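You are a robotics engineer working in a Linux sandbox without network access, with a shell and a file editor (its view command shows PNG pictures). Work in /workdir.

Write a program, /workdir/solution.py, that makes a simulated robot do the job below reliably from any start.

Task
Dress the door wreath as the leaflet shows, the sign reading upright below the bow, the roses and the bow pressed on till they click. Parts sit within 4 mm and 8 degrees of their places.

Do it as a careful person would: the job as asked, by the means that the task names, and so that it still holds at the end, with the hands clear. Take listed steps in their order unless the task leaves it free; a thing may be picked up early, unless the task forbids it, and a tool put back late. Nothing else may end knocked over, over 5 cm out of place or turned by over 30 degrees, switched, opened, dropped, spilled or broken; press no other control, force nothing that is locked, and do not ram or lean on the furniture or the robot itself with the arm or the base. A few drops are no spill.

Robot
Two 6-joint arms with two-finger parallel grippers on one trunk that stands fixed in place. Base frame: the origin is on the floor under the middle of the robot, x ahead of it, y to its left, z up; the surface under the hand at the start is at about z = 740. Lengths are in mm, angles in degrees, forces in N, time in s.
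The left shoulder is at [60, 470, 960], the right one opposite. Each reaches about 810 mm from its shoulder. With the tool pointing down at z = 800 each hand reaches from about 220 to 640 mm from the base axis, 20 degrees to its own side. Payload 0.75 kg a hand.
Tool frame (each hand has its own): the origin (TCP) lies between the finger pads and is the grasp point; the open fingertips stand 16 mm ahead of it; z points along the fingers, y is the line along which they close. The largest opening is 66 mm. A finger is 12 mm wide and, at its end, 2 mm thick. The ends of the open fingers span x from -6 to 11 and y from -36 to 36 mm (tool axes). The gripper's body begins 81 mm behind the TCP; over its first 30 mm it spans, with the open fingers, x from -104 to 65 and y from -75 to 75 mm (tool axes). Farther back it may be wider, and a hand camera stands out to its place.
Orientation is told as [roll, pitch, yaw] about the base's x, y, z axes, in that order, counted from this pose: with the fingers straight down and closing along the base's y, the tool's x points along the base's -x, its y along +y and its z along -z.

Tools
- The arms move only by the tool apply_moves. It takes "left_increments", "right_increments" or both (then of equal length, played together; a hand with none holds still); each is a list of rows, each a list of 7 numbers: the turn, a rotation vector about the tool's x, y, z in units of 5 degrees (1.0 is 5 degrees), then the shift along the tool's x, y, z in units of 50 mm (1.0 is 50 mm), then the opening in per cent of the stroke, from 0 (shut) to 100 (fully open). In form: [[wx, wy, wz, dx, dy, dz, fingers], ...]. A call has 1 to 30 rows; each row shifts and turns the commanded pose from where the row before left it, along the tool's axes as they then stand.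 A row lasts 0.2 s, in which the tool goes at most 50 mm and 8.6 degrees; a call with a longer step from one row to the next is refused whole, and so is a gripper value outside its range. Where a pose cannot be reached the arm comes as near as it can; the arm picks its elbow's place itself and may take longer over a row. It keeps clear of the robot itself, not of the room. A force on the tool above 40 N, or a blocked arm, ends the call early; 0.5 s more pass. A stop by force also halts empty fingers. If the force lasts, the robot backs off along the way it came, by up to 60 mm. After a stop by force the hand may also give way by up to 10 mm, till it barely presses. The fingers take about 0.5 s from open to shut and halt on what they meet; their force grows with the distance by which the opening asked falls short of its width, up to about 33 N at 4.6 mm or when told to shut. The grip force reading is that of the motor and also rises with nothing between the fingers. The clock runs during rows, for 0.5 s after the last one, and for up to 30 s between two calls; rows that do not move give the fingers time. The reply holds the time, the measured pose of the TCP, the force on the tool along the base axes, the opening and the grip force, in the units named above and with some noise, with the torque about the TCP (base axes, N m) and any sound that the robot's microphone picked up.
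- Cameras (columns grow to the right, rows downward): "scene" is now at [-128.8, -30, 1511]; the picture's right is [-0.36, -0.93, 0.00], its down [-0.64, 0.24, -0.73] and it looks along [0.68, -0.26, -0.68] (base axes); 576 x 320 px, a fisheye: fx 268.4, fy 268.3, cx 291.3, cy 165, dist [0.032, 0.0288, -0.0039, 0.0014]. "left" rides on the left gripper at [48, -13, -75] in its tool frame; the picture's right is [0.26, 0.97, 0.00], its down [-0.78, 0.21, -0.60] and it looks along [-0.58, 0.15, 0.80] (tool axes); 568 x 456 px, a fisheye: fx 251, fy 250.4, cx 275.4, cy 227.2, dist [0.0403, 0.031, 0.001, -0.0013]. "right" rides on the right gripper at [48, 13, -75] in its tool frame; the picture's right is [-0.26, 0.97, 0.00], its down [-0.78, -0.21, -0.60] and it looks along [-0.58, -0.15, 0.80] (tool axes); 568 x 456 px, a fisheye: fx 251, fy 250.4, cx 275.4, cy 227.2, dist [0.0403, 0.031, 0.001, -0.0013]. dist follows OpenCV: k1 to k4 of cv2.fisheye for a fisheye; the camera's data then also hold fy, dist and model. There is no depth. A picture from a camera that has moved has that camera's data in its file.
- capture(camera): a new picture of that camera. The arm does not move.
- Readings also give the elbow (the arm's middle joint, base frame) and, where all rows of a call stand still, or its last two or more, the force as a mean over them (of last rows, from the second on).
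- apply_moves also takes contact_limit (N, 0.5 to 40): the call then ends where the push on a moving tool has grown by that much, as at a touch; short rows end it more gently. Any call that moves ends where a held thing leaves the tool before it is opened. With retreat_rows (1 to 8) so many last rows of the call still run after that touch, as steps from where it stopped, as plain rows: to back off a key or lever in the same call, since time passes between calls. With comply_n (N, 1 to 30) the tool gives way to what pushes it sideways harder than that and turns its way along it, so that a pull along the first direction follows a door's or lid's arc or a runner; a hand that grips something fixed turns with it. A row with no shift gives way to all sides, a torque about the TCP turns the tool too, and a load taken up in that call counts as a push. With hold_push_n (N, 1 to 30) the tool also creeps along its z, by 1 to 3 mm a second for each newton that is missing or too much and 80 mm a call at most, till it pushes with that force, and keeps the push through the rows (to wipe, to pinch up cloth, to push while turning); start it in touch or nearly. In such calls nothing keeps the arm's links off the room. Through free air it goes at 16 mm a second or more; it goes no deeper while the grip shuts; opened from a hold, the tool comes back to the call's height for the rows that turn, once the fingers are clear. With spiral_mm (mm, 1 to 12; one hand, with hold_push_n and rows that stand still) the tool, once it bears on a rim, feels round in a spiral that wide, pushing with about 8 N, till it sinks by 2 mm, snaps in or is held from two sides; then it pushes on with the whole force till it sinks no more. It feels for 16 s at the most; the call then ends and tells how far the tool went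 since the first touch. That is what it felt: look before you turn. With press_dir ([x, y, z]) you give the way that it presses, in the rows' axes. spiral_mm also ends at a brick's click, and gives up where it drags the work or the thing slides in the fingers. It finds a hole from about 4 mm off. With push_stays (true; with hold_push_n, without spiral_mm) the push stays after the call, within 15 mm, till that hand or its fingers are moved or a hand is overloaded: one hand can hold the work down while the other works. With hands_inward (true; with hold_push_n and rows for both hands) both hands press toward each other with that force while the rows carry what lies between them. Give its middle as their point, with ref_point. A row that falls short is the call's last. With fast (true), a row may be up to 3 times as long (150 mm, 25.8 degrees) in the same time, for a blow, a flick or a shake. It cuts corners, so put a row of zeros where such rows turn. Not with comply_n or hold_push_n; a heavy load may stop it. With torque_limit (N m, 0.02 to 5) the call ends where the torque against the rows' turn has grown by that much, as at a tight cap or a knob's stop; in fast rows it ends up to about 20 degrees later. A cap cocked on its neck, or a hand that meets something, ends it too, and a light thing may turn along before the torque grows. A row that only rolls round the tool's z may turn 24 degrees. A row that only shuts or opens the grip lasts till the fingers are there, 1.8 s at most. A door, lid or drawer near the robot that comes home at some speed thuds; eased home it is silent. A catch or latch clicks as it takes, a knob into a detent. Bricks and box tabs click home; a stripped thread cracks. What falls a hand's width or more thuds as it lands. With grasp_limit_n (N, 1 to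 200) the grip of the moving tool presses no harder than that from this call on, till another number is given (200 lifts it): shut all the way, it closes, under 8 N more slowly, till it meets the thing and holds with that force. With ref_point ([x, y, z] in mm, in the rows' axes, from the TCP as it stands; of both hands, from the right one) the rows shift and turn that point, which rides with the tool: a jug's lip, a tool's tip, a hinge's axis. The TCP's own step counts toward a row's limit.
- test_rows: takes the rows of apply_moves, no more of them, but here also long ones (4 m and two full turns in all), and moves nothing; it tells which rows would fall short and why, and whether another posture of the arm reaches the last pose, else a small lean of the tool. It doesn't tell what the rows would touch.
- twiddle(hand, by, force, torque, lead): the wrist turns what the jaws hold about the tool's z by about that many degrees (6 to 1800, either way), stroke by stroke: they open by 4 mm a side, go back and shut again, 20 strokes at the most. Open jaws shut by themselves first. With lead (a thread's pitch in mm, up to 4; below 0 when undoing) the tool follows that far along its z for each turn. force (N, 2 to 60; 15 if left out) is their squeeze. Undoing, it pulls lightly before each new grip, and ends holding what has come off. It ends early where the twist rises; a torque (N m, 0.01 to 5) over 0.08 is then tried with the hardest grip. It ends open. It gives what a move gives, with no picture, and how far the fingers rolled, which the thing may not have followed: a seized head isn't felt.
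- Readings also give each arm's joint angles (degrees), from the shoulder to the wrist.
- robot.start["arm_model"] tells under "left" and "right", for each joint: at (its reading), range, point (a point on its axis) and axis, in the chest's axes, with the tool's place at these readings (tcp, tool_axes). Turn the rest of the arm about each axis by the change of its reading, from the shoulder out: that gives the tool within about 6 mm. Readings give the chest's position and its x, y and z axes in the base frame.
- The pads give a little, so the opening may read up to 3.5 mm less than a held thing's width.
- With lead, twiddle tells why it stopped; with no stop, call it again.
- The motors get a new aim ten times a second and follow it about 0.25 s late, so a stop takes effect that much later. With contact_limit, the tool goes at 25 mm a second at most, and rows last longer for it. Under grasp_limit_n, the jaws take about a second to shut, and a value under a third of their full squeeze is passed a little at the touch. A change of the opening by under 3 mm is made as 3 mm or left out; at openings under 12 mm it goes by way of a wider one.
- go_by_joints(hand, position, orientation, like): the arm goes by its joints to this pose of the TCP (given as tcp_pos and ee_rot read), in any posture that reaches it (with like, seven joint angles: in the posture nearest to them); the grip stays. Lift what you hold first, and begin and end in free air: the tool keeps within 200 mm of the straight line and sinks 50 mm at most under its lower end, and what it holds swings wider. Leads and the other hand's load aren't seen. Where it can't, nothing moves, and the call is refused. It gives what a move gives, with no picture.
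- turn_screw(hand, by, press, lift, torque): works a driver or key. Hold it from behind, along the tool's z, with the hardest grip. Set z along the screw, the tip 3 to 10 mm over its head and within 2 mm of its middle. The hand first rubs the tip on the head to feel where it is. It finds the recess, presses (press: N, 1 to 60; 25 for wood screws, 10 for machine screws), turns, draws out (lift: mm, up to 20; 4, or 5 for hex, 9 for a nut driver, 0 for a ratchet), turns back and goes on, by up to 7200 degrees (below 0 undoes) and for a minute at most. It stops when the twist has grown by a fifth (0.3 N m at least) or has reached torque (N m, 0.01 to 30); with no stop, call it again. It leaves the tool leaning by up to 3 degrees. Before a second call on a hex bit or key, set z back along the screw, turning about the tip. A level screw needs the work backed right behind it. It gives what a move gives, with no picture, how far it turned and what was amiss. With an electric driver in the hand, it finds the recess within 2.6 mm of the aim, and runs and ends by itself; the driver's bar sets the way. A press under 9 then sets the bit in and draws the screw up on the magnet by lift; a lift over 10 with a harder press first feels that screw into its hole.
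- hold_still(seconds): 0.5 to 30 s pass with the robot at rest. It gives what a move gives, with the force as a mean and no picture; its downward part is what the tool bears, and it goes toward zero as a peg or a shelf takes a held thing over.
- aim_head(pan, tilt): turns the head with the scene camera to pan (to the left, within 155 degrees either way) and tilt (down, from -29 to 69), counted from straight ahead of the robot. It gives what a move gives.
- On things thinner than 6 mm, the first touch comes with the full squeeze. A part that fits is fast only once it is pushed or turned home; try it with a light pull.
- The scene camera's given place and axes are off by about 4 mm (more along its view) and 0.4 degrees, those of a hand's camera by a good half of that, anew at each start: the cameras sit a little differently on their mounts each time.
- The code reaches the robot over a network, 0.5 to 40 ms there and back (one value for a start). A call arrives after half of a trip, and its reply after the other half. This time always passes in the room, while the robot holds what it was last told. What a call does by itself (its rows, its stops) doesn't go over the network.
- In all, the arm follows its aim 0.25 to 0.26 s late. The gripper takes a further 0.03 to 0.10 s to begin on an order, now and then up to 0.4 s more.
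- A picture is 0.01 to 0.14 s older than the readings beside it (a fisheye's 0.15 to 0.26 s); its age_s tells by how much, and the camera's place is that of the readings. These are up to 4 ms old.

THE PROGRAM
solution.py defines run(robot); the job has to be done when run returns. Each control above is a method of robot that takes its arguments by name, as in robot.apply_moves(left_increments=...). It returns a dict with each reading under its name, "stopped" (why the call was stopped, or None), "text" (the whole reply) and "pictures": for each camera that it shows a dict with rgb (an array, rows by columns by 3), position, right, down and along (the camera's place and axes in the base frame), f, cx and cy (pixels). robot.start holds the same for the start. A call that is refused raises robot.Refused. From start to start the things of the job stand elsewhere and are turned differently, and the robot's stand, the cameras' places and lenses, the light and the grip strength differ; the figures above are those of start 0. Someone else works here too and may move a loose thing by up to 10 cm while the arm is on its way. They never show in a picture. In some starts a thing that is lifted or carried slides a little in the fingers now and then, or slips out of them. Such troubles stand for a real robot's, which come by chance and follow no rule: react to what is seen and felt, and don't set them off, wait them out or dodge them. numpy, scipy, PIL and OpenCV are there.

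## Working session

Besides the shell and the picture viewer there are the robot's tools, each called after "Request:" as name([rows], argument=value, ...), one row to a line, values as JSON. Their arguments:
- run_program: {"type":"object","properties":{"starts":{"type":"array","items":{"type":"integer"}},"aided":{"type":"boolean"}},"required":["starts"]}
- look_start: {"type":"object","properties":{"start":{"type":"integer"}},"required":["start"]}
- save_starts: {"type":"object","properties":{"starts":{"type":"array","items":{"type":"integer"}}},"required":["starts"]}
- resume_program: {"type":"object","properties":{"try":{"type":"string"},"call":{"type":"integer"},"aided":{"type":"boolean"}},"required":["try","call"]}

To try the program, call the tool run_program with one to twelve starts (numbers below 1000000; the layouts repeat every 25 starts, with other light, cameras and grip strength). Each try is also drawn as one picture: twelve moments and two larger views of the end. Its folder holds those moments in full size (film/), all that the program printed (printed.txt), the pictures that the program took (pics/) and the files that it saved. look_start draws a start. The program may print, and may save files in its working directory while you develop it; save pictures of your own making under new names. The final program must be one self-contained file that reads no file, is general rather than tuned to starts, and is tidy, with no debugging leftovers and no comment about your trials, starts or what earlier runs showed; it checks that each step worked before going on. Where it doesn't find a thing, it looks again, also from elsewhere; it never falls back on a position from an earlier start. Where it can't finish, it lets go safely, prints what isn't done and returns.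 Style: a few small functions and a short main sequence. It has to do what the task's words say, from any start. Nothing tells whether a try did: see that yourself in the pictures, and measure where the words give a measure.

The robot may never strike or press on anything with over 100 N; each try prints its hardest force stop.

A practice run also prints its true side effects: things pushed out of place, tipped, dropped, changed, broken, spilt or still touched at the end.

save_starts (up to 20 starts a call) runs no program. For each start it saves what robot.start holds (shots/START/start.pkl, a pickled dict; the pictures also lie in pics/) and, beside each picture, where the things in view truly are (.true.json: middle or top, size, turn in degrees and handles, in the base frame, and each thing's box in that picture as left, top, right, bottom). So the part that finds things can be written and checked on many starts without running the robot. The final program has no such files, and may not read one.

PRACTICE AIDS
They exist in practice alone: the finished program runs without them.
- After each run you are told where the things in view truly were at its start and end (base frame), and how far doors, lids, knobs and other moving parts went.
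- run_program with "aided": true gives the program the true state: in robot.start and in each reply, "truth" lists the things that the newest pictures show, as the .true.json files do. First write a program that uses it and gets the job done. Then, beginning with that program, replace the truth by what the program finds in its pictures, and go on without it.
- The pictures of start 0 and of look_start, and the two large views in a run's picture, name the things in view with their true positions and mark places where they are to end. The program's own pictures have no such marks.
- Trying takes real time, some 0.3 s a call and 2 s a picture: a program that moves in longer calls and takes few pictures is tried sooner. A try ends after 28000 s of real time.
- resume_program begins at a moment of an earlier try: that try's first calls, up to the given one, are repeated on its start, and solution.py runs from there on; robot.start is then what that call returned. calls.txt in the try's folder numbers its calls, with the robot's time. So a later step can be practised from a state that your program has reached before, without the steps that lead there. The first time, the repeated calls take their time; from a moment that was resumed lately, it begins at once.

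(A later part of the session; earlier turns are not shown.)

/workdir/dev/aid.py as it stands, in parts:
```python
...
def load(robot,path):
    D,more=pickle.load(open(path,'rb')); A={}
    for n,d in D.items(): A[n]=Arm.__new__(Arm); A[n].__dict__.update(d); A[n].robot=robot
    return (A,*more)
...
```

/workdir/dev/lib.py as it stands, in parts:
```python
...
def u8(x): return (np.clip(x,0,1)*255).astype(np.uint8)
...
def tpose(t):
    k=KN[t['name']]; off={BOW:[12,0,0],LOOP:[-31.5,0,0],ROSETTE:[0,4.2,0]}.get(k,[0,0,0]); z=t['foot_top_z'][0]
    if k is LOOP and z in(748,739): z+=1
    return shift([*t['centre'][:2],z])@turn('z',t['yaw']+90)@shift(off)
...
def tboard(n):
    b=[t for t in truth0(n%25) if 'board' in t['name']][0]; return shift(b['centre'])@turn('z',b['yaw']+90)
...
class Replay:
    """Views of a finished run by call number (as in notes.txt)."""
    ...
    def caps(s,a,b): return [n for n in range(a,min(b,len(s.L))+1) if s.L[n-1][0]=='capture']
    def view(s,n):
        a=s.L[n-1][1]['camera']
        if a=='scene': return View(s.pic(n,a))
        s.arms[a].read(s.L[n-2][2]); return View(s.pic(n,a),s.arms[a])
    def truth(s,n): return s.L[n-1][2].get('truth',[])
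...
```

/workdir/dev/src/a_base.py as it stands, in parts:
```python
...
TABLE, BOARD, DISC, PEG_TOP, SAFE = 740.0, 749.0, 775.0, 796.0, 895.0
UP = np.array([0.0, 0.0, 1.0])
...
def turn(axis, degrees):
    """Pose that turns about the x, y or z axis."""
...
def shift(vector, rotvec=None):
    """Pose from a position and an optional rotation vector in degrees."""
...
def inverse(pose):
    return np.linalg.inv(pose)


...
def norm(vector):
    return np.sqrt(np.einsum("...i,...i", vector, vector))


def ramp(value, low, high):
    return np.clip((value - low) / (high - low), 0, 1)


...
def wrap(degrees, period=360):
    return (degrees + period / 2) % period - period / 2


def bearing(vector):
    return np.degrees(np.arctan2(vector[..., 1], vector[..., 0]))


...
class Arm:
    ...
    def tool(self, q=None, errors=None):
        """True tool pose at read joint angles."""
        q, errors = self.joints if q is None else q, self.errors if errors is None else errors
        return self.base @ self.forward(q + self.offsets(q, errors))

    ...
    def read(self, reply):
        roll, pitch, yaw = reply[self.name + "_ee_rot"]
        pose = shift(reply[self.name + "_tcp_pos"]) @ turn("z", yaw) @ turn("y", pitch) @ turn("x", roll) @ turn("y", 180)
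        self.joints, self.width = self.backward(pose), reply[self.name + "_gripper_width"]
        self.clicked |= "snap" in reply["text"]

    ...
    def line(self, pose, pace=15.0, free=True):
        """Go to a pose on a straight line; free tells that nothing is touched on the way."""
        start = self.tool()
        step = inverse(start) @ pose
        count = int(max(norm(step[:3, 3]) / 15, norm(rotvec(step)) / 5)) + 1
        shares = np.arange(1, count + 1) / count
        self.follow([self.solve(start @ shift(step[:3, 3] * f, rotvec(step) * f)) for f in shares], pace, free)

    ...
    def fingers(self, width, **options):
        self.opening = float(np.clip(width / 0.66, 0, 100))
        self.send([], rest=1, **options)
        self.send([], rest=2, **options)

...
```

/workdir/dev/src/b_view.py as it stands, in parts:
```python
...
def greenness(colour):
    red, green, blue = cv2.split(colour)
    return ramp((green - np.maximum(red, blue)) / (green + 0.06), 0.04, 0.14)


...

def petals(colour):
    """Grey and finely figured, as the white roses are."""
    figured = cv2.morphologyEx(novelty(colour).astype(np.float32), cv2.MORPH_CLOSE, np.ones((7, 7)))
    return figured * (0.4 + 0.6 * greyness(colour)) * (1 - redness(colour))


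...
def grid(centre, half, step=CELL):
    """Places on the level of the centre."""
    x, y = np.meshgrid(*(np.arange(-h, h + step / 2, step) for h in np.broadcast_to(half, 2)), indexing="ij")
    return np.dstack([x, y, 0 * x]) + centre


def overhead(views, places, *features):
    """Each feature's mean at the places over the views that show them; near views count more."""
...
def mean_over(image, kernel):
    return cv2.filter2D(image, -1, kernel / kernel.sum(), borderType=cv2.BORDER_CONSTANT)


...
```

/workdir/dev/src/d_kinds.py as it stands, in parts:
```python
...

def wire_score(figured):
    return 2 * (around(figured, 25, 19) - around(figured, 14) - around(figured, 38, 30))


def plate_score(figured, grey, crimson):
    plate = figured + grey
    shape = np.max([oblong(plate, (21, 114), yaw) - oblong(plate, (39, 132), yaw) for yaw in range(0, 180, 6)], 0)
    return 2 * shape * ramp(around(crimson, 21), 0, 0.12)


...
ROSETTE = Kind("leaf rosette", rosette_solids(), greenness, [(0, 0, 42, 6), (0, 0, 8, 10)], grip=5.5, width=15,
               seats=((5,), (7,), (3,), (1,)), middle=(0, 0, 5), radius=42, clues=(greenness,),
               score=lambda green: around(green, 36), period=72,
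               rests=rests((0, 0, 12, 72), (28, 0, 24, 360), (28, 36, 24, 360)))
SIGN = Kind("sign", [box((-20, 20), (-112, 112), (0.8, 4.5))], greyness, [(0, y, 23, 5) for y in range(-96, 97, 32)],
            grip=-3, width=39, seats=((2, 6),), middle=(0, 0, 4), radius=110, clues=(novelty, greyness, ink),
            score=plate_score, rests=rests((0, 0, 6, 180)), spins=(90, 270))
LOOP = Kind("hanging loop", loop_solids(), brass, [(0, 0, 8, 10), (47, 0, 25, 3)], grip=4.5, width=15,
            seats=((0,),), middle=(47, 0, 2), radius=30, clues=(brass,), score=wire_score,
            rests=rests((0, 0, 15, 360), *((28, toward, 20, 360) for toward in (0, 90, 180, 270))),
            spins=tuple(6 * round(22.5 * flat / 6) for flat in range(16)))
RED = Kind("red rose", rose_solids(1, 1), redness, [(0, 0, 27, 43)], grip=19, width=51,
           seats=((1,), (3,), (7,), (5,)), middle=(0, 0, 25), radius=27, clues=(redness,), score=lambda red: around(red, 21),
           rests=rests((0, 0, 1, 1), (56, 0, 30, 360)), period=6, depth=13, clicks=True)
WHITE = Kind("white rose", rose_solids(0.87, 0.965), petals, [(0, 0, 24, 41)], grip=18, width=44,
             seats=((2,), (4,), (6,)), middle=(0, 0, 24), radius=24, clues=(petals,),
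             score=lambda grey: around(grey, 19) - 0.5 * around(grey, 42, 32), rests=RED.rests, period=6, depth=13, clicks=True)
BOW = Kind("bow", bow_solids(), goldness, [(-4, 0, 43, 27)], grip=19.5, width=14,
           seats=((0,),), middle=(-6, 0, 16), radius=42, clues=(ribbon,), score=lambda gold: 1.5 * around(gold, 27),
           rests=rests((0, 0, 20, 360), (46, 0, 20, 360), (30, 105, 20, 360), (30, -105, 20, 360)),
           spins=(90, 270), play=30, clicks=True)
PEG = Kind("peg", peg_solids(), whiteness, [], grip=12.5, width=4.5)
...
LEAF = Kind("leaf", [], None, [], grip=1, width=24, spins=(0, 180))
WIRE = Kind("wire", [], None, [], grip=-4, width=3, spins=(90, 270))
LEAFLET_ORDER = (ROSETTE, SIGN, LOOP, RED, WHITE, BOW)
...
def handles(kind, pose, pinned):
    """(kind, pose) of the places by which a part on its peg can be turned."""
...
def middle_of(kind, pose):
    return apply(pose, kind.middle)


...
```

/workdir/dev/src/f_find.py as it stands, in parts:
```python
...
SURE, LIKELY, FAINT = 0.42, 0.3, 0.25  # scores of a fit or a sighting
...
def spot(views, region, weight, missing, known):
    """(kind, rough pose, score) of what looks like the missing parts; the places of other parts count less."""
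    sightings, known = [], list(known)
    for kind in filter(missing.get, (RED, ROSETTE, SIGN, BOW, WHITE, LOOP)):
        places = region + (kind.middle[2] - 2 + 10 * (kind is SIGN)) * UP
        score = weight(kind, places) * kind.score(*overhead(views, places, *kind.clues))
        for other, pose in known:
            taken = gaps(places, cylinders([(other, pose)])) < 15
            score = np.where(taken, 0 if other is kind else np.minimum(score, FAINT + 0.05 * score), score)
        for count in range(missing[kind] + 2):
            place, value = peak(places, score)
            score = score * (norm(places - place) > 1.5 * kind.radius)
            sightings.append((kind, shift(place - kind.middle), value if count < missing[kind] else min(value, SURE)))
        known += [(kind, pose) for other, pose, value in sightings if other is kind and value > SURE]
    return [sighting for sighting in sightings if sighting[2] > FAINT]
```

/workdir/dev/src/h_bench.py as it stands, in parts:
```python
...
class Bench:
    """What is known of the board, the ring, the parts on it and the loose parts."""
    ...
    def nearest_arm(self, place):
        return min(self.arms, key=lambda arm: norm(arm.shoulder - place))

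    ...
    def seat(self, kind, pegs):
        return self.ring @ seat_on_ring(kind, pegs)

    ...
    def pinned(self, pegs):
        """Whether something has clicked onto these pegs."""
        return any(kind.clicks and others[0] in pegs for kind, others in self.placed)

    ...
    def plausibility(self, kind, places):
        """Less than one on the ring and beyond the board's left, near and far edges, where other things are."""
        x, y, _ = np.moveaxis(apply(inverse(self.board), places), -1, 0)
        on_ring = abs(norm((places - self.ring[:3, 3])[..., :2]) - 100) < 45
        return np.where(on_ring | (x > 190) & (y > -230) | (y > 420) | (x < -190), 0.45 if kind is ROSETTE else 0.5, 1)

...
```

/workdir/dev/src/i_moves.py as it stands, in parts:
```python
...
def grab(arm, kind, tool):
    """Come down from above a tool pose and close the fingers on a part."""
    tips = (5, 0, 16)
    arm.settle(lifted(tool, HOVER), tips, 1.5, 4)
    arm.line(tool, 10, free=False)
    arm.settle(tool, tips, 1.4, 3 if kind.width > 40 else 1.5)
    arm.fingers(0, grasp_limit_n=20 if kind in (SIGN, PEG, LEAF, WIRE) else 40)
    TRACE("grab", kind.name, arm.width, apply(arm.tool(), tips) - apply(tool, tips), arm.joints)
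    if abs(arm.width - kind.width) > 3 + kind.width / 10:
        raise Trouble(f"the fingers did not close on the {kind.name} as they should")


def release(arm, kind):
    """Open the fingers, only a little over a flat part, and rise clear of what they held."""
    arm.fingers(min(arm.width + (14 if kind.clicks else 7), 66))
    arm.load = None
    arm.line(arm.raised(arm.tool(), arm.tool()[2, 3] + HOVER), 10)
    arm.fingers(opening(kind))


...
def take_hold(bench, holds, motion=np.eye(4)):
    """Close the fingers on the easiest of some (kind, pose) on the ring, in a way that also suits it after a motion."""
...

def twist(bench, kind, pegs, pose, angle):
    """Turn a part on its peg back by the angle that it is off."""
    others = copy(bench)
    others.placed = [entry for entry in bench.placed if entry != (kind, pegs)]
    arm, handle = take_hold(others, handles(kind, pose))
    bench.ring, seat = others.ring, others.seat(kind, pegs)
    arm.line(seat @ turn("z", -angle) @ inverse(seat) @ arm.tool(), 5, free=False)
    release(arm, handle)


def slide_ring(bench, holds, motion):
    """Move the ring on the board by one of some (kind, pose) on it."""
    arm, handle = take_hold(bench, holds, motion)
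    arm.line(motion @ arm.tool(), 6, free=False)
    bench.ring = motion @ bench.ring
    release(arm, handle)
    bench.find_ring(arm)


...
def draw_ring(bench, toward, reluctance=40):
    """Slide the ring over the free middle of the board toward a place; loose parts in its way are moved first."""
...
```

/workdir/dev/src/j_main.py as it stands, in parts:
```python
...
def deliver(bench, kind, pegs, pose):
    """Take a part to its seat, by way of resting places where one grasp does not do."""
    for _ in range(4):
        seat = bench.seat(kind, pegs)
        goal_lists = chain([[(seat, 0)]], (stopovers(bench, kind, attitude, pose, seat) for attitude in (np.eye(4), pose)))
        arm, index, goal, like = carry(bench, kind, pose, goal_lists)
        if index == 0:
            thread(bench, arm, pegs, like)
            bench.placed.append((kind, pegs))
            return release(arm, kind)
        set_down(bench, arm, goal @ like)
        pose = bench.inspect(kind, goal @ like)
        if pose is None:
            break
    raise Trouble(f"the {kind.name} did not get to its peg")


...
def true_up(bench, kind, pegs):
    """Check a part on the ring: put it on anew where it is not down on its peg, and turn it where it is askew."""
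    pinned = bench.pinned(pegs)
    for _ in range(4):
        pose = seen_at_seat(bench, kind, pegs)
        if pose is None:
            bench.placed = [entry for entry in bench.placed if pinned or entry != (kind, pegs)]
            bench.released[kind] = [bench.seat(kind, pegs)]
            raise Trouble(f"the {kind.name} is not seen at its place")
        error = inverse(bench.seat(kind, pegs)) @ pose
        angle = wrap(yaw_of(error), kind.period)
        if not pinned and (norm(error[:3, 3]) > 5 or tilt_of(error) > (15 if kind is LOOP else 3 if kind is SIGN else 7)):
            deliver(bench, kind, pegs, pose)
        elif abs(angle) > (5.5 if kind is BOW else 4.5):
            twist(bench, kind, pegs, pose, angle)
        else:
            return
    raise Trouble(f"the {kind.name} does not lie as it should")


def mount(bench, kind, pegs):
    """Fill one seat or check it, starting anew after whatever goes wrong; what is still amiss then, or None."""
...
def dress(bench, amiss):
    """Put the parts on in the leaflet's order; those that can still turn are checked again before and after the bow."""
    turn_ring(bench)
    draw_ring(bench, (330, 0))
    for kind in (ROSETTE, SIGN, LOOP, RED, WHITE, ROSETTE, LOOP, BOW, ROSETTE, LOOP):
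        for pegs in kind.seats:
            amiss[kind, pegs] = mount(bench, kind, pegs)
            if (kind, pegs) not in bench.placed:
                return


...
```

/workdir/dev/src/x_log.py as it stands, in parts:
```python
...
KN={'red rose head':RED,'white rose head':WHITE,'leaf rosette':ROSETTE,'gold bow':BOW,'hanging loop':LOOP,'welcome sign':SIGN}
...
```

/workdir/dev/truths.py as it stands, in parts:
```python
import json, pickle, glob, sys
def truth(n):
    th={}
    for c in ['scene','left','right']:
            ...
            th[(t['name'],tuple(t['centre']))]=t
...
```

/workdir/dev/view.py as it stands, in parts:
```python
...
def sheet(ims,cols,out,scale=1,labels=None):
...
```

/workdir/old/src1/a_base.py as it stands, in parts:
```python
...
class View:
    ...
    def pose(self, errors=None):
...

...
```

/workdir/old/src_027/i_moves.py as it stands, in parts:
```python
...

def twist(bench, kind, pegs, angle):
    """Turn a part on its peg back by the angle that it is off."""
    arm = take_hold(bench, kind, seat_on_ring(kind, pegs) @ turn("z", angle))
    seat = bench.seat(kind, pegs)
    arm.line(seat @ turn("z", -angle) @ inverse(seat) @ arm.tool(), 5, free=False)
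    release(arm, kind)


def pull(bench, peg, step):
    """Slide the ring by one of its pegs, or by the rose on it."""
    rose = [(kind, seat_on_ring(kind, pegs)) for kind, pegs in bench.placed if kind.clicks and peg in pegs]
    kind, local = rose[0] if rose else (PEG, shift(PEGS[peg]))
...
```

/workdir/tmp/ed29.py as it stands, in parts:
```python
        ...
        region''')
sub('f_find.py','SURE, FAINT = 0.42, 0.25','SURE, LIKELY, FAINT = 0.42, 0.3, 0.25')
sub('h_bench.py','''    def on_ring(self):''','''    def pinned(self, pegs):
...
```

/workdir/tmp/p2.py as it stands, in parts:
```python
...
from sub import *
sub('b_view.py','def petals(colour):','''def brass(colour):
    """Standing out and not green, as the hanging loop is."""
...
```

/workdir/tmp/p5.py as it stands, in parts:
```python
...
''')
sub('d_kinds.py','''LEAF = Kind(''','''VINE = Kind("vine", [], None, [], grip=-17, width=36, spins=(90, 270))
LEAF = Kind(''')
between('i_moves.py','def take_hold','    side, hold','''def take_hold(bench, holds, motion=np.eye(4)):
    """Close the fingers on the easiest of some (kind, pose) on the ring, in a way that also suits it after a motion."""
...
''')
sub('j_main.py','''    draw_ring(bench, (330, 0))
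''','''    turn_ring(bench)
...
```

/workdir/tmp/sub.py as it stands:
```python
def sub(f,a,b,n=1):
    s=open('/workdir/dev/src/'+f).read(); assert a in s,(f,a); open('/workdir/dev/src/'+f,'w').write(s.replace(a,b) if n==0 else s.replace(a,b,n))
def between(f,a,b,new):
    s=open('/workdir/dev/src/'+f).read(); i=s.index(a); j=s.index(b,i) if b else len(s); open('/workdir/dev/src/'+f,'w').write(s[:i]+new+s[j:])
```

```bash
cd /workdir && python3 - <<'E'
import sys; sys.path.insert(0,'tmp')
from sub import *
between('i_moves.py','def twist(bench','def slide_ring','''def twist(bench, kind, pegs, angle):
    """Turn a part on its peg back by the angle that it is off."""
    others = copy(bench)
    others.placed = [entry for entry in bench.placed if entry != (kind, pegs)]
    arm, handle = take_hold(others, handles(kind, bench.seat(kind, pegs) @ turn("z", angle), bench.pinned(pegs)))
    bench.ring, seat = others.ring, others.seat(kind, pegs)
    arm.line(seat @ turn("z", -angle) @ inverse(seat) @ arm.tool(), 5, free=False)
    release(arm, handle)


''')
sub('i_moves.py','''    """Come down from above a tool pose and close the fingers on a part."""''','''    """Come down from above a tool pose and close the fingers on a part; the loop's wire is only hemmed in."""''')
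sub('i_moves.py','arm.fingers(0, grasp_limit_n=20 if kind in (SIGN, PEG, LEAF, WIRE) else 40)','arm.fingers(kind.width * (kind is WIRE), grasp_limit_n=20 if kind in (SIGN, PEG, LEAF) else 40)')
sub('d_kinds.py','grip=-4, width=3,','grip=-4, width=5,')
sub('j_main.py','''        elif abs(angle) > (5.5 if kind is BOW else 4.5):
            twist(bench, kind, pegs, pose, angle)
''','''        elif abs(angle) > (5.5 if kind is BOW else 3 if kind is LOOP and not pinned else 4.5):
            if kind is LOOP and pinned:
                draw_ring(bench, (300, -120 * bench.nearest_arm(pose[:3, 3]).side))
            twist(bench, kind, pegs, angle)
''')
sub('j_main.py','''    """Take a part to its seat, by way of resting places where one grasp does not do."""
    for _ in range(4):
''','''    """Take a part to its seat, by way of resting places where one grasp does not do.

    The loop creeps round on its peg till the bow is on it, so it is set straight each time just before."""
    for _ in range(4):
        if kind is BOW and mount(bench, LOOP, pegs) and (LOOP, pegs) not in bench.placed:
            break
''')
sub('j_main.py','(ROSETTE, SIGN, LOOP, RED, WHITE, ROSETTE, LOOP, BOW, ROSETTE, LOOP)','(*LEAFLET_ORDER, LOOP, ROSETTE)')
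sub('j_main.py','those that can still turn are checked again before and after the bow.','those that can still turn are checked again at the end.')
E
cat > tmp/s19.py <<'E'
exec(open('/workdir/dev/lib.py').read())
R=Replay(33,19); caps=R.caps(1,116); print([(c,R.L[c-1][1]['camera']) for c in caps][-13:])
V=[R.view(c) for c in caps[-12:]]
b=Bench.__new__(Bench); b.board=tboard(19); b.board[2,3]=BOARD; b.ring=shift([422,130,DISC])
ims=[]
for side,views in((1,V[:6]),(-1,V[6:])):
    region = grid(b.board[:3, 3] + [30, -270 * side, 0], (300, 380))
    places=region+0*UP
    br,=overhead(views,places,brass); sc=LOOP.score(br)
    col=np.dstack(overhead(views,places,lambda c:c[...,0],lambda c:c[...,1],lambda c:c[...,2]))
    i=np.unravel_index(norm((places-[620+15,68,0])[...,:2]).argmin(),sc.shape); print(side,'loop score near',sc[max(0,i[0]-8):i[0]+8,max(0,i[1]-8):i[1]+8].max())
    print([(k.name[:3],*middle_of(k,p)[:2].round(),round(float(s),2)) for k,p,s in spot(views,region,b.plausibility,{k:len(k.seats) for k in LEAFLET_ORDER},[]) if k in(LOOP,WHITE)])
    ims.append(np.hstack([u8(col),u8(np.dstack([br]*3)),u8(np.dstack([sc]*3))])[::-1,::-1])
cv2.imwrite('/workdir/tmp/a.png',cv2.resize(np.vstack(ims)[...,::-1],None,fx=2,fy=2))
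E
python3 tmp/s19.py
```

```text
[(79, 'scene'), (82, 'right'), (85, 'right'), (88, 'right'), (91, 'right'), (94, 'right'), (97, 'right'), (101, 'left'), (104, 'left'), (107, 'left'), (110, 'left'), (113, 'left'), (116, 'left')]
1 loop score near 0.15374291347509694
[('whi', np.float64(400.0), np.float64(-298.0), 0.74), ('whi', np.float64(487.0), np.float64(-133.0), 0.72), ('whi', np.float64(460.0), np.float64(-37.0), 0.67), ('whi', np.float64(616.0), np.float64(56.0), 0.42), ('whi', np.float64(622.0), np.float64(-232.0), 0.36), ('han', np.float64(280.0), np.float64(-250.0), 0.62), ('han', np.float64(277.0), np.float64(92.0), 0.38), ('han', np.float64(280.0), np.float64(-19.0), 0.28)]
-1 loop score near -0.04904872706936403
[('whi', np.float64(616.0), np.float64(176.0), 0.52), ('whi', np.float64(619.0), np.float64(74.0), 0.46), ('whi', np.float64(634.0), np.float64(140.0), 0.39), ('whi', np.float64(610.0), np.float64(434.0), 0.35), ('whi', np.float64(619.0), np.float64(212.0), 0.34), ('han', np.float64(280.0), np.float64(62.0), 0.34), ('han', np.float64(283.0), np.float64(512.0), 0.29), ('han', np.float64(283.0), np.float64(173.0), 0.28)]
```

View /workdir/tmp/a.png

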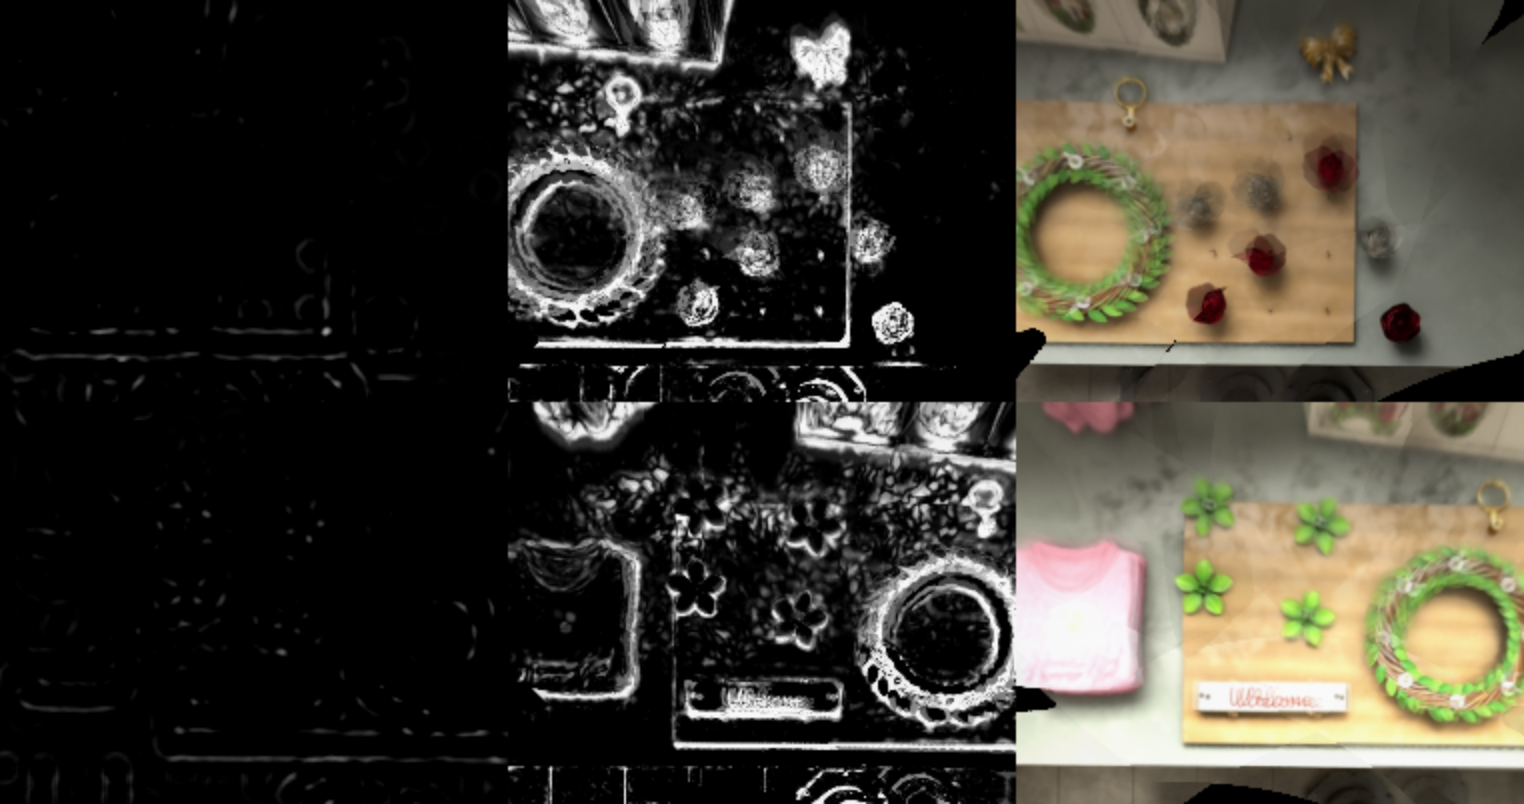

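```bash
cd /workdir && ls runs | sed 's/_start.*//' | uniq -c | tail -14; ls runs/*/cal.pkl | wc -l; nproc; free -g | head -2; cat tmp/f3.py; cat > tmp/ds.py <<'E'
exec(open('/workdir/dev/lib.py').read())
import re
def surveys(runs=(27,28,29,31,33)):
    """(tag, {side: views}, board, ring, truths)"""
    for run in runs:
        for d in sorted(glob.glob(f'/workdir/runs/{run:03d}_start*')):
            n=int(d.split('start')[1])
            if not os.path.exists(d+'/cal.pkl'): continue
            t=open(d+'/notes.txt').read(); m=re.search(r'\[(\d+)\] board \[(.*?)\] (\S+)',t)
            if not m: continue
            R=Replay(run,n); caps=R.caps(1,int(m[1]))[-12:]
            V={s:[R.view(c) for c in caps if R.L[c-1][1]['camera']==a] for s,a in((1,'right'),(-1,'left'))}
            T={}
            for c in caps:
                for x in R.truth(c): T[x['name'],tuple(x['centre'])]=x
            r=re.search(r'\] ring \S+ \[(.*?)\] (\S+)',t)
            yield f'{run}_{n}',V,shift([float(x) for x in m[2].split()])@turn('z',float(m[3])),shift([float(x) for x in r[1].split()])@turn('z',float(r[2])),list(T.values())
if __name__=='__main__':
    for tag,V,b,r,T in surveys(): print(tag,len(V[1]),len(V[-1]),[t['centre'] for t in T if 'loop' in t['name']])
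E
python3 tmp/ds.py
```

```text
      6 020
     12 021
      1 022
      7 023
      6 024
      3 025
      1 026
     12 027
      6 028
     12 029
      1 030
      2 031
      2 032
      4 033
47
2
               total        used        free      shared  buff/cache   available
Mem:               3           0           3           0           0           3
exec(open('/workdir/dev/lib.py').read())
if len(sys.argv)>2: exec(open(sys.argv[2]).read())
ims=[]; lab=[]; rng=np.random.default_rng(0)
for nm in sys.argv[1].split(','):
  r=[]
  for n,t,V in pickle.load(open(f'tmp/C_{nm}.pkl','rb')):
    k=KN[t['name']]; V=[mkview(*p) for p in V]
    P=tpose(t); near=apply(P,k.middle) if t['tilt']<5 else np.array(t['centre'],float); near=near+rng.normal(0,7,3); near[2]=BOARD+k.middle[2]-2
    t0=time.time(); Q,s=recognise(k,V,near); dt=time.time()-t0
    e=Q[:3,3]-P[:3,3]; dy=wrap(yaw_of(Q)-yaw_of(P),{ROSETTE:72,RED:1e-3,WHITE:1e-3,SIGN:180}.get(k,360))
    bad=abs(tilt_of(Q)-t['tilt'])>(6 if t['tilt']>5 else 4) or t['tilt']<5 and (norm(e)>11 or abs(dy)>4)
    r.append((norm(e) if t['tilt']<5 else np.nan,s,dt))
    if bad or t['tilt']>5 or s<.36:
        print(n,k.name,'BAD' if bad else '',t['tilt'],round(tilt_of(Q)),e.round(1),round(dy),round(s,2))
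        if bad or s<.36:
          for v in V[:3:2]: ims.append(crop(v,apply(Q,k.middle),125 if k is SIGN else 55,[apply(Q,s) for s in k.solids],220)); lab.append(f'{n} {s:.2f} T{t["tilt"]}')
  r=np.array(r); print(k.name,len(r),'err med/max',np.nanmedian(r[:,0]).round(1),np.nanmax(r[:,0]).round(1),'score min/10%/med',np.percentile(r[:,1],[0,10,50]).round(2),'time',r[:,2].mean().round(1))
if ims: sheet(ims[:48],8,'tmp/a.png',1,lab)
27_10 6 6 [[612.0, -220.0, 754.0]]
27_11 6 6 [[612.0, -220.0, 754.0]]
27_13 6 6 [[612.0, -220.0, 754.0]]
27_14 6 6 [[612.0, -170.0, 754.0]]
27_15 6 6 [[600.0, -115.0, 754.0]]
27_16 6 6 [[554.0, -62.0, 754.0]]
27_17 6 6 [[612.0, -64.0, 754.0]]
27_4 6 6 [[652.0, -266.0, 754.0]]
27_6 6 6 [[562.0, -120.0, 754.0]]
27_7 6 6 [[612.0, -170.0, 754.0]]
27_8 6 6 [[611.0, -139.0, 754.0]]
27_9 6 6 [[612.0, -220.0, 754.0]]
28_0 6 6 [[612.0, -270.0, 754.0]]
28_14 6 6 [[612.0, -170.0, 754.0]]
28_3 6 6 [[612.0, -120.0, 754.0]]
28_6 6 6 [[562.0, -120.0, 754.0]]
28_7 6 6 [[612.0, -170.0, 754.0]]
28_9 6 6 [[612.0, -220.0, 754.0]]
29_10 6 6 [[612.0, -220.0, 754.0]]
29_15 6 6 [[600.0, -115.0, 754.0]]
29_16 6 6 [[554.0, -62.0, 754.0]]
29_17 6 6 [[612.0, -64.0, 754.0]]
29_18 6 6 [[612.0, -270.0, 754.0]]
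29_19 6 6 [[620.0, 68.0, 754.0]]
29_20 6 6 [[662.0, -220.0, 754.0]]
29_21 6 6 [[626.0, 100.0, 754.0]]
29_22 6 6 [[597.0, -184.0, 754.0]]
29_24 6 6 [[612.0, -170.0, 754.0]]
29_4 6 6 [[652.0, -266.0, 754.0]]
29_8 6 6 [[611.0, -139.0, 754.0]]
31_10 6 6 [[612.0, -220.0, 754.0]]
31_21 6 6 [[626.0, 100.0, 754.0]]
33_1 6 6 [[652.0, -173.0, 754.0]]
33_19 6 6 [[620.0, 68.0, 754.0]]
33_21 6 6 [[626.0, 100.0, 754.0]]
33_23 6 6 [[329.0, 32.0, 753.0]]
```

```bash
cd /workdir && cat > tmp/l1.py <<'E'
exec(open('/workdir/tmp/ds.py').read().split("if __name__")[0])
def yel(c): 
    r,g,b=cv2.split(c); return (np.minimum(r,g)-b)/(g+0.05)
K=lambda n:cv2.getStructuringElement(cv2.MORPH_ELLIPSE,(n,n))
def f_y(c): return ramp(cv2.morphologyEx(yel(c),cv2.MORPH_TOPHAT,K(9)),0.03,0.15)*(1-greenness(c))
def f_y2(c): return ramp(cv2.morphologyEx(yel(c),cv2.MORPH_TOPHAT,K(9)),0.02,0.25)*(1-greenness(c))
def f_l(c):
    root=np.sqrt(c); t=np.maximum(norm(cv2.morphologyEx(root,cv2.MORPH_TOPHAT,K(7))),norm(cv2.morphologyEx(root,cv2.MORPH_BLACKHAT,K(7))))
    return ramp(t,0.02,0.12)*(1-greenness(c))
def f_n(c):
    root = np.sqrt(c); return ramp(norm(root - cv2.medianBlur((root * 255).astype(np.uint8), 11) / 255), 0.02, 0.12)*(1-greenness(c))
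def f_yn(c):
    y=yel(c); return ramp(y-cv2.medianBlur(u8(y),13)/255,0.02,0.2)*(1-greenness(c))
F=dict(brass=brass,y=f_y,y2=f_y2,l=f_l,n=f_n,yn=f_yn)
out=[]
for tag,V,board,ring,T in surveys():
    t=[t for t in T if 'loop' in t['name']][0]; mid=middle_of(LOOP,tpose(t))
    for side in (1,-1):
        region = grid(board[:3, 3] + [30, -270 * side, 0], (300, 380))
        out.append((tag,side,region.astype(np.float32),mid,board,ring,dict(zip(F,overhead(V[side],region,*F.values()).astype(np.float16)))))
pickle.dump(out,open('/workdir/tmp/L1.pkl','wb'))
E
time python3 tmp/l1.py; cat > tmp/l2.py <<'E'
exec(open('/workdir/dev/lib.py').read())
D=pickle.load(open('/workdir/tmp/L1.pkl','rb'))
def sect(img,n=6,k=0):
    P=grid([0,0,0],39); r,a=norm(P),bearing(P); S=[]
    for s in range(n):
        m=abs(wrap(a-360*s/n))<=180/n
        S.append(mean_over(img,m*(abs(r-22.5)<=3)*1.0)-np.maximum(mean_over(img,m*(r<=14)*(r>5)*1.0),mean_over(img,m*(r>=30)*(r<=38)*1.0)))
    S=np.sort(S,0); return S[k]
def sect2(img,n=8):
    P=grid([0,0,0],39); r,a=norm(P),bearing(P); S=[]
    for s in range(n):
        m=abs(wrap(a-360*s/n))<=180/n
        S.append(mean_over(img,m*(abs(r-22.5)<=3)*1.0)-0.5*mean_over(img,m*(r<=15)*(r>5)*1.0)-0.5*mean_over(img,m*(r>=29)*(r<=36)*1.0))
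    S=np.sort(S,0); return S[1:4].mean(0)
SC=dict(old=wire_score,s6_1=lambda i:sect(i,6,1),s8_2=lambda i:sect(i,8,2),s2=sect2)
for fn in D[0][-1]:
  for sn,sc in SC.items():
    tr=[];fa=[];bad=[]
    for tag,side,region,mid,board,ring,I in D:
        b=Bench.__new__(Bench); b.board=board; b.ring=ring
        s=sc(I[fn].astype(np.float32))*b.plausibility(LOOP,region); d=norm((region-mid)[...,:2])
        fa.append(s[d>45].max())
        if side*(board[1,3]-mid[1])>-40 : tr.append(s[d<25].max()); bad+=[tag]*int(tr[-1]<fa[-1]*1.2)
    print(fn,sn,'true',np.percentile(tr,[0,10,50]).round(2),'false',np.percentile(fa,[50,90,100]).round(2),bad)
E
python3 tmp/l2.py
```

```text
brass old true [0.07 0.94 1.12] false [0.44 0.58 0.63] ['29_19', '33_19']
brass s6_1 true [0.21 0.43 0.57] false [0.12 0.17 0.21] ['33_19']
brass s8_2 true [0.18 0.45 0.6 ] false [0.13 0.18 0.2 ] ['29_19', '33_19']
brass s2 true [0.24 0.55 0.63] false [0.19 0.25 0.29] ['29_19', '33_19']
y old true [0.38 0.51 0.86] false [0.15 0.27 0.37] ['28_0']
y s6_1 true [0.12 0.17 0.29] false [0.04 0.06 0.16] ['28_0']
y s8_2 true [0.14 0.18 0.33] false [0.04 0.07 0.12] []
y s2 true [0.13 0.18 0.34] false [0.06 0.09 0.18] []
y2 old true [0.26 0.32 0.6 ] false [0.12 0.19 0.31] ['28_0']
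y2 s6_1 true [0.08 0.11 0.19] false [0.02 0.04 0.11] []
y2 s8_2 true [0.1  0.12 0.22] false [0.03 0.04 0.1 ] []
y2 s2 true [0.09 0.12 0.23] false [0.04 0.06 0.12] []
l old true [0.43 0.98 1.23] false [0.33 0.42 0.47] ['33_19']
l s6_1 true [0.23 0.45 0.57] false [0.07 0.11 0.22] ['33_19']
l s8_2 true [0.28 0.49 0.6 ] false [0.08 0.11 0.22] []
l s2 true [0.33 0.49 0.6 ] false [0.13 0.21 0.43] ['29_19', '33_19']
n old true [0.35 0.86 1.03] false [0.28 0.37 0.47] ['33_19']
n s6_1 true [0.2  0.37 0.47] false [0.08 0.13 0.28] ['29_19', '33_19']
n s8_2 true [0.22 0.41 0.49] false [0.09 0.14 0.23] ['29_19', '33_19']
n s2 true [0.3  0.42 0.49] false [0.12 0.18 0.24] []
yn old true [0.27 0.33 0.6 ] false [0.13 0.19 0.25] ['28_0']
yn s6_1 true [0.08 0.11 0.2 ] false [0.03 0.06 0.12] ['27_9', '28_9', '33_1']
yn s8_2 true [0.1  0.12 0.21] false [0.03 0.06 0.1 ] []
yn s2 true [0.1  0.12 0.22] false [0.04 0.08 0.11] ['28_9']
real	1m26.882s
user	1m26.109s
sys	0m0.720s
```

```bash
cd /workdir && cat > tmp/l3.py <<'E'
exec(open('/workdir/tmp/l2.py').read().split('SC=dict')[0])
C={'l+y':lambda I:(I['l']+I['y'])/2,'sqrt':lambda I:np.sqrt(I['l']*I['y']),'min':lambda I:np.minimum(I['l'],I['y']),'max':lambda I:np.maximum(I['l'],I['y']),'l+b':lambda I:(I['l']+I['brass'])/2,'l':lambda I:I['l']}
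def s3(img):
    P=grid([0,0,0],39); r,a=norm(P),bearing(P); S=[]
    for s in range(8):
        m=abs(wrap(a-45*s))<=22.5
        S.append(mean_over(img,m*(abs(r-22.5)<=3)*1.0)-np.maximum(mean_over(img,m*(abs(r-10)<=5)*1.0),mean_over(img,m*(abs(r-34)<=4)*1.0)))
    return np.sort(S,0)[2]
SC=dict(old=wire_score,s8_2=s3,s8_3=lambda i:sect(i,8,3))
for fn,f in C.items():
  for sn,sc in SC.items():
    tr=[];fa=[];bad=[];rat=[]
    for tag,side,region,mid,board,ring,I in D:
        b=Bench.__new__(Bench); b.board=board; b.ring=ring
        s=sc(f({k:v.astype(np.float32) for k,v in I.items()}))*b.plausibility(LOOP,region); d=norm((region-mid)[...,:2])
        fa.append(s[d>45].max())
        if side*(board[1,3]-mid[1])>-40 : tr.append(s[d<25].max()); rat.append((round(float(tr[-1]/fa[-1]),1),tag))
    print(fn,sn,'true',np.percentile(tr,[0,10,50]).round(2),'false',np.percentile(fa,[50,90,100]).round(2),sorted(rat)[:4])
E
python3 tmp/l3.py
```

```text
l+y old true [0.54 0.74 1.04] false [0.2  0.28 0.36] [(2.3, '33_19'), (2.8, '28_0'), (2.9, '28_3'), (3.0, '27_13')]
l+y s8_2 true [0.28 0.32 0.48] false [0.04 0.07 0.1 ] [(2.7, '33_19'), (4.5, '27_6'), (4.9, '28_0'), (5.3, '27_9')]
l+y s8_3 true [0.3  0.36 0.52] false [0.08 0.11 0.21] [(1.4, '28_0'), (3.6, '33_19'), (4.0, '27_9'), (4.1, '28_6')]
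sqrt old true [0.55 0.67 1.01] false [0.16 0.3  0.37] [(2.3, '28_0'), (2.5, '29_8'), (2.7, '28_3'), (2.8, '27_13')]
sqrt s8_2 true [0.21 0.29 0.45] false [0.03 0.06 0.09] [(2.7, '28_0'), (6.7, '27_9'), (7.6, '28_9'), (7.8, '29_10')]
sqrt s8_3 true [0.25 0.31 0.51] false [0.07 0.1  0.26] [(1.0, '28_0'), (3.3, '27_6'), (3.8, '27_11'), (4.4, '29_4')]
min old true [0.35 0.47 0.83] false [0.14 0.25 0.35] [(1.4, '28_0'), (2.6, '29_8'), (2.7, '27_8'), (2.7, '28_3')]
min s8_2 true [0.13 0.17 0.33] false [0.03 0.05 0.11] [(2.4, '28_0'), (3.9, '27_11'), (4.5, '29_8'), (5.6, '27_9')]
min s8_3 true [0.17 0.21 0.39] false [0.06 0.1  0.2 ] [(0.9, '28_0'), (1.5, '27_6'), (1.8, '28_6'), (2.4, '28_9')]
max old true [0.5  1.01 1.28] false [0.33 0.42 0.47] [(1.1, '33_19'), (1.6, '29_19'), (2.4, '28_0'), (2.4, '33_1')]
max s8_2 true [0.27 0.49 0.62] false [0.07 0.11 0.25] [(1.1, '33_19'), (3.0, '29_19'), (3.7, '28_7'), (5.0, '28_6')]
max s8_3 true [0.41 0.53 0.67] false [0.13 0.17 0.31] [(1.6, '33_19'), (1.7, '29_19'), (3.2, '28_7'), (3.3, '27_15')]
l+b old true [0.25 1.01 1.16] false [0.36 0.47 0.55] [(0.5, '29_19'), (0.5, '33_19'), (2.0, '29_16'), (2.1, '27_16')]
l+b s8_2 true [0.21 0.48 0.59] false [0.09 0.13 0.21] [(1.1, '33_19'), (1.2, '29_19'), (3.1, '28_7'), (3.7, '27_17')]
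l+b s8_3 true [0.34 0.57 0.63] false [0.15 0.21 0.26] [(1.5, '33_19'), (1.6, '29_19'), (2.7, '28_7'), (2.8, '27_17')]
l old true [0.43 0.98 1.23] false [0.33 0.42 0.47] [(0.9, '33_19'), (1.4, '29_19'), (2.4, '28_0'), (2.4, '33_1')]
l s8_2 true [0.23 0.47 0.58] false [0.07 0.12 0.25] [(0.9, '33_19'), (2.2, '29_19'), (3.6, '28_7'), (4.1, '27_6')]
l s8_3 true [0.33 0.51 0.64] false [0.13 0.17 0.31] [(1.3, '33_19'), (1.6, '29_19'), (2.3, '27_17'), (3.2, '28_7')]
```

```bash
cd /workdir && python3 - <<'E'
import sys; sys.path.insert(0,'tmp')
from sub import *
sub('b_view.py','def petals(colour):','''def wiry(colour):
    """On a thin line, the more so on a yellow one."""
    def ridge(image, kind):
        return cv2.morphologyEx(image, kind, cv2.getStructuringElement(cv2.MORPH_ELLIPSE, (9, 9)))

    red, green, blue = cv2.split(colour)
    line = np.maximum(*(norm(ridge(np.sqrt(colour), kind)) for kind in (cv2.MORPH_TOPHAT, cv2.MORPH_BLACKHAT)))
    yellow = ridge((np.minimum(red, green) - blue) / (green + 0.05), cv2.MORPH_TOPHAT)
    return (ramp(line, 0.02, 0.12) + ramp(yellow, 0.03, 0.15)) / 2 * (1 - greenness(colour))


def petals(colour):''')
between('d_kinds.py','def wire_score','def plate_score','''def wire_score(lines):
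    """How clearly a circle of wire shows in the third worst of its eight sectors."""
    places, sectors = grid([0, 0, 0], 39), []
    for angle in range(0, 360, 45):
        inner, wire, outer = (mean_over(lines, (abs(wrap(bearing(places) - angle)) <= 22.5) & (abs(norm(places) - radius) <= half))
                              for radius, half in ((10, 5), (22.5, 3), (34, 4)))
        sectors.append(wire - np.maximum(inner, outer))
    return 2 * np.sort(sectors, 0)[2]


''')
sub('d_kinds.py','clues=(brass,)','clues=(wiry,)')
E
cat > tmp/l4.py <<'E'
exec(open('/workdir/tmp/ds.py').read().split("if __name__")[0])
for tag,V,board,ring,T in surveys():
    b=Bench.__new__(Bench); b.board=board; b.ring=ring; row=[]
    for side in (1,-1):
        region = grid(board[:3, 3] + [30, -270 * side, 0], (300, 380))
        for k,p,s in spot(V[side],region,b.plausibility,{k:len(k.seats) for k in LEAFLET_ORDER},[]):
            d=min([norm((middle_of(k,p)-(middle_of(k,tpose(t)) if t['tilt']<5 else t['centre']))[:2]) for t in T if KN.get(t['name']) is k]+[999])
            if k is LOOP or d>30 and s>SURE or d<30 and s<=SURE+.05: row.append(f"{'RL'[side<0]}:{k.name[:3]}{'' if d<30 else '!FALSE'} {s:.2f}")
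    print(tag,*row)
E
python3 tmp/l4.py; python3 tmp/f3.py han
```

```text
27_10 R:han 1.07
27_11 R:han 1.08 L:whi!FALSE 0.47
27_13 R:han 0.84
27_14 R:han 1.39 L:whi!FALSE 0.58 L:whi!FALSE 0.42
27_15 R:whi 0.44 R:whi 0.30 R:han 1.06
27_16 R:han 0.82 L:lea 0.42
27_17 R:han 1.19 L:lea 0.40
27_4 R:han 0.88
27_6 R:han 0.65 L:bow!FALSE 0.42
27_7 R:han 1.14
27_8 R:han 0.81 L:whi!FALSE 0.51 L:whi!FALSE 0.43
27_9 R:han 0.70 L:lea 0.39 L:bow!FALSE 0.43
28_0 R:han 0.63 L:whi!FALSE 0.46
28_14 R:han 1.34 L:whi!FALSE 0.61 L:whi!FALSE 0.44
28_3 R:han 0.74
28_6 R:han 0.71 L:bow!FALSE 0.45
28_7 R:han 1.07
28_9 R:han 0.78 L:lea 0.39
29_10 R:han 0.99
29_15 R:whi 0.44 R:whi 0.30 R:han 1.06
29_16 R:han 0.86 L:lea 0.42
29_17 R:han 1.15 L:lea 0.40
29_18 R:han 1.18 L:lea 0.40 L:whi!FALSE 0.61 L:whi!FALSE 0.45
29_19 R:han 0.47 L:bow!FALSE 0.57 L:whi!FALSE 0.47 L:whi!FALSE 0.42 L:han 0.28
29_20 R:han 1.32
29_21 R:han 0.70 L:bow!FALSE 0.51 L:whi!FALSE 0.64 L:whi!FALSE 0.51 L:whi!FALSE 0.50 L:han 0.31
29_22 R:bow 0.28 R:whi!FALSE 0.65 R:han 0.95 L:lea 0.27
29_24 R:han 0.96 L:whi!FALSE 0.58 L:whi!FALSE 0.56 L:whi!FALSE 0.56
29_4 R:han 0.83
29_8 R:han 0.76 L:whi!FALSE 0.49 L:whi!FALSE 0.47
31_10 R:han 1.00
31_21 R:han 0.67 L:bow!FALSE 0.51 L:whi!FALSE 0.63 L:whi!FALSE 0.53 L:whi!FALSE 0.47 L:han 0.32
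33_1 R:red 0.31 R:sig!FALSE 0.42 R:whi!FALSE 0.84 R:han 0.71 L:bow!FALSE 0.50 L:whi!FALSE 0.52 L:whi!FALSE 0.49
33_19 R:han 0.49 L:bow!FALSE 0.58 L:whi!FALSE 0.52 L:whi!FALSE 0.46 L:han 0.28
33_21 R:han 0.67 L:bow!FALSE 0.51 L:whi!FALSE 0.64 L:whi!FALSE 0.49 L:whi!FALSE 0.49 L:han 0.31
33_23 R:han 1.15 L:bow!FALSE 0.45 L:han 0.28
hanging loop 30 err med/max 2.2 10.7 score min/10%/med [0.46 0.49 0.52] time 3.8
```

```bash
cd /workdir && python3 - <<'E'
import sys; sys.path.insert(0,'tmp')
from sub import *
sub('f_find.py','(RED, ROSETTE, SIGN, BOW, WHITE, LOOP)','(RED, ROSETTE, LOOP, SIGN, BOW, WHITE)')
E
cat > tmp/l5.py <<'E'
exec(open('/workdir/tmp/ds.py').read().split("if __name__")[0])
ims=[];lab=[]
for tag,V,board,ring,T in surveys((27,29,33)):
    b=Bench.__new__(Bench); b.board=board; b.ring=ring; row=[]
    for side in (1,-1):
        region = grid(board[:3, 3] + [30, -270 * side, 0], (300, 380))
        for k,p,s in spot(V[side],region,b.plausibility,{k:len(k.seats) for k in LEAFLET_ORDER},[]):
            d=min([norm((middle_of(k,p)-(middle_of(k,tpose(t)) if t['tilt']<5 else t['centre']))[:2]) for t in T if KN.get(t['name']) is k]+[999])
            if d>30 and s>SURE+.03 or d<30 and s<=SURE+.05 and k is not ROSETTE and k is not LOOP:
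                c=middle_of(k,p); col=np.dstack(overhead(V[side],grid(c,70,1),lambda c:c[...,0],lambda c:c[...,1],lambda c:c[...,2]))
                ims.append(u8(col)[::-1,::-1].copy()); lab.append(f"{tag}{'RL'[side<0]} {k.name[:3]}{'' if d<30 else '!'} {s:.2f}")
sheet(ims[:50],10,'tmp/a.png',1,lab)
E
python3 tmp/l5.py; cat tmp/insp.py; python3 tmp/insp.py 27 29
```

```text
import glob,re,sys,numpy as np
D={}
for d in sorted(sum([glob.glob(f'/workdir/runs/{int(r):03d}_start*') for r in sys.argv[1:]],[])):
    for l in open(d+'/notes.txt'):
        m=re.match(r'\[(\d+)\] (inspect|last look|check) (\w+) \w* ?([-\d.]+) .*parterr \[([^\]]*)\]',l)
        if m:
            e=np.linalg.norm(np.array(m[5].split(),float)[:2]); D.setdefault((m[2],m[3],e<18),[]).append(float(m[4]))
for k in sorted(D): v=np.sort(D[k]); print(k,len(v),v[:6] if k[2] else v[-6:],np.median(v))
('check', 'bow', np.True_) 19 [0.44 0.44 0.45 0.45 0.45 0.45] 0.48
('check', 'hanging', np.False_) 2 [0.18 0.22] 0.2
('check', 'hanging', np.True_) 112 [0.31 0.33 0.37 0.37 0.37 0.38] 0.48
('check', 'leaf', np.False_) 4 [0.19 0.19 0.21 0.25] 0.2
('check', 'leaf', np.True_) 259 [0.32 0.39 0.41 0.42 0.42 0.43] 0.49
('check', 'red', np.True_) 48 [0.5  0.53 0.53 0.54 0.55 0.55] 0.59
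('check', 'sign', np.True_) 24 [0.71 0.71 0.72 0.72 0.73 0.73] 0.76
('check', 'white', np.True_) 33 [0.32 0.33 0.34 0.34 0.34 0.35] 0.39
('inspect', 'bow', np.False_) 26 [0.21 0.31 0.31 0.31 0.32 0.33] 0.16
('inspect', 'bow', np.True_) 48 [0.36 0.46 0.47 0.47 0.47 0.49] 0.54
('inspect', 'hanging', np.False_) 76 [0.27 0.32 0.33 0.34 0.34 0.36] 0.21
('inspect', 'hanging', np.True_) 31 [0.48 0.48 0.49 0.49 0.49 0.5 ] 0.53
('inspect', 'leaf', np.False_) 12 [0.45 0.5  0.51 0.52 0.56 0.57] 0.445
('inspect', 'leaf', np.True_) 132 [0.34 0.42 0.46 0.47 0.47 0.47] 0.54
('inspect', 'red', np.False_) 5 [0.55 0.56 0.57 0.58 0.62] 0.57
('inspect', 'red', np.True_) 91 [0.53 0.55 0.59 0.59 0.6  0.6 ] 0.65
('inspect', 'sign', np.False_) 1 [0.75] 0.75
('inspect', 'sign', np.True_) 25 [0.6  0.64 0.66 0.67 0.7  0.71] 0.73
('inspect', 'white', np.False_) 20 [0.47 0.48 0.48 0.48 0.48 0.49] 0.455
('inspect', 'white', np.True_) 107 [0.25 0.28 0.36 0.38 0.39 0.39] 0.55
('last look', 'bow', np.True_) 48 [0.37 0.39 0.4  0.41 0.41 0.42] 0.46
('last look', 'hanging', np.False_) 8 [0.1  0.14 0.14 0.15 0.32 0.34] 0.14
('last look', 'hanging', np.True_) 36 [0.32 0.38 0.38 0.39 0.4  0.41] 0.48
('last look', 'leaf', np.False_) 13 [0.55 0.56 0.56 0.56 0.56 0.61] 0.5
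('last look', 'leaf', np.True_) 123 [0.34 0.44 0.45 0.45 0.48 0.49] 0.55
('last look', 'red', np.False_) 5 [0.51 0.53 0.55 0.56 0.58] 0.55
('last look', 'red', np.True_) 91 [0.44 0.47 0.47 0.47 0.48 0.49] 0.55
('last look', 'sign', np.False_) 2 [0.77 0.8 ] 0.785
('last look', 'sign', np.True_) 24 [0.74 0.74 0.75 0.75 0.75 0.76] 0.78
('last look', 'white', np.False_) 9 [0.19 0.21 0.22 0.35 0.36 0.44] 0.21
('last look', 'white', np.True_) 105 [0.23 0.26 0.26 0.27 0.27 0.28] 0.46
```

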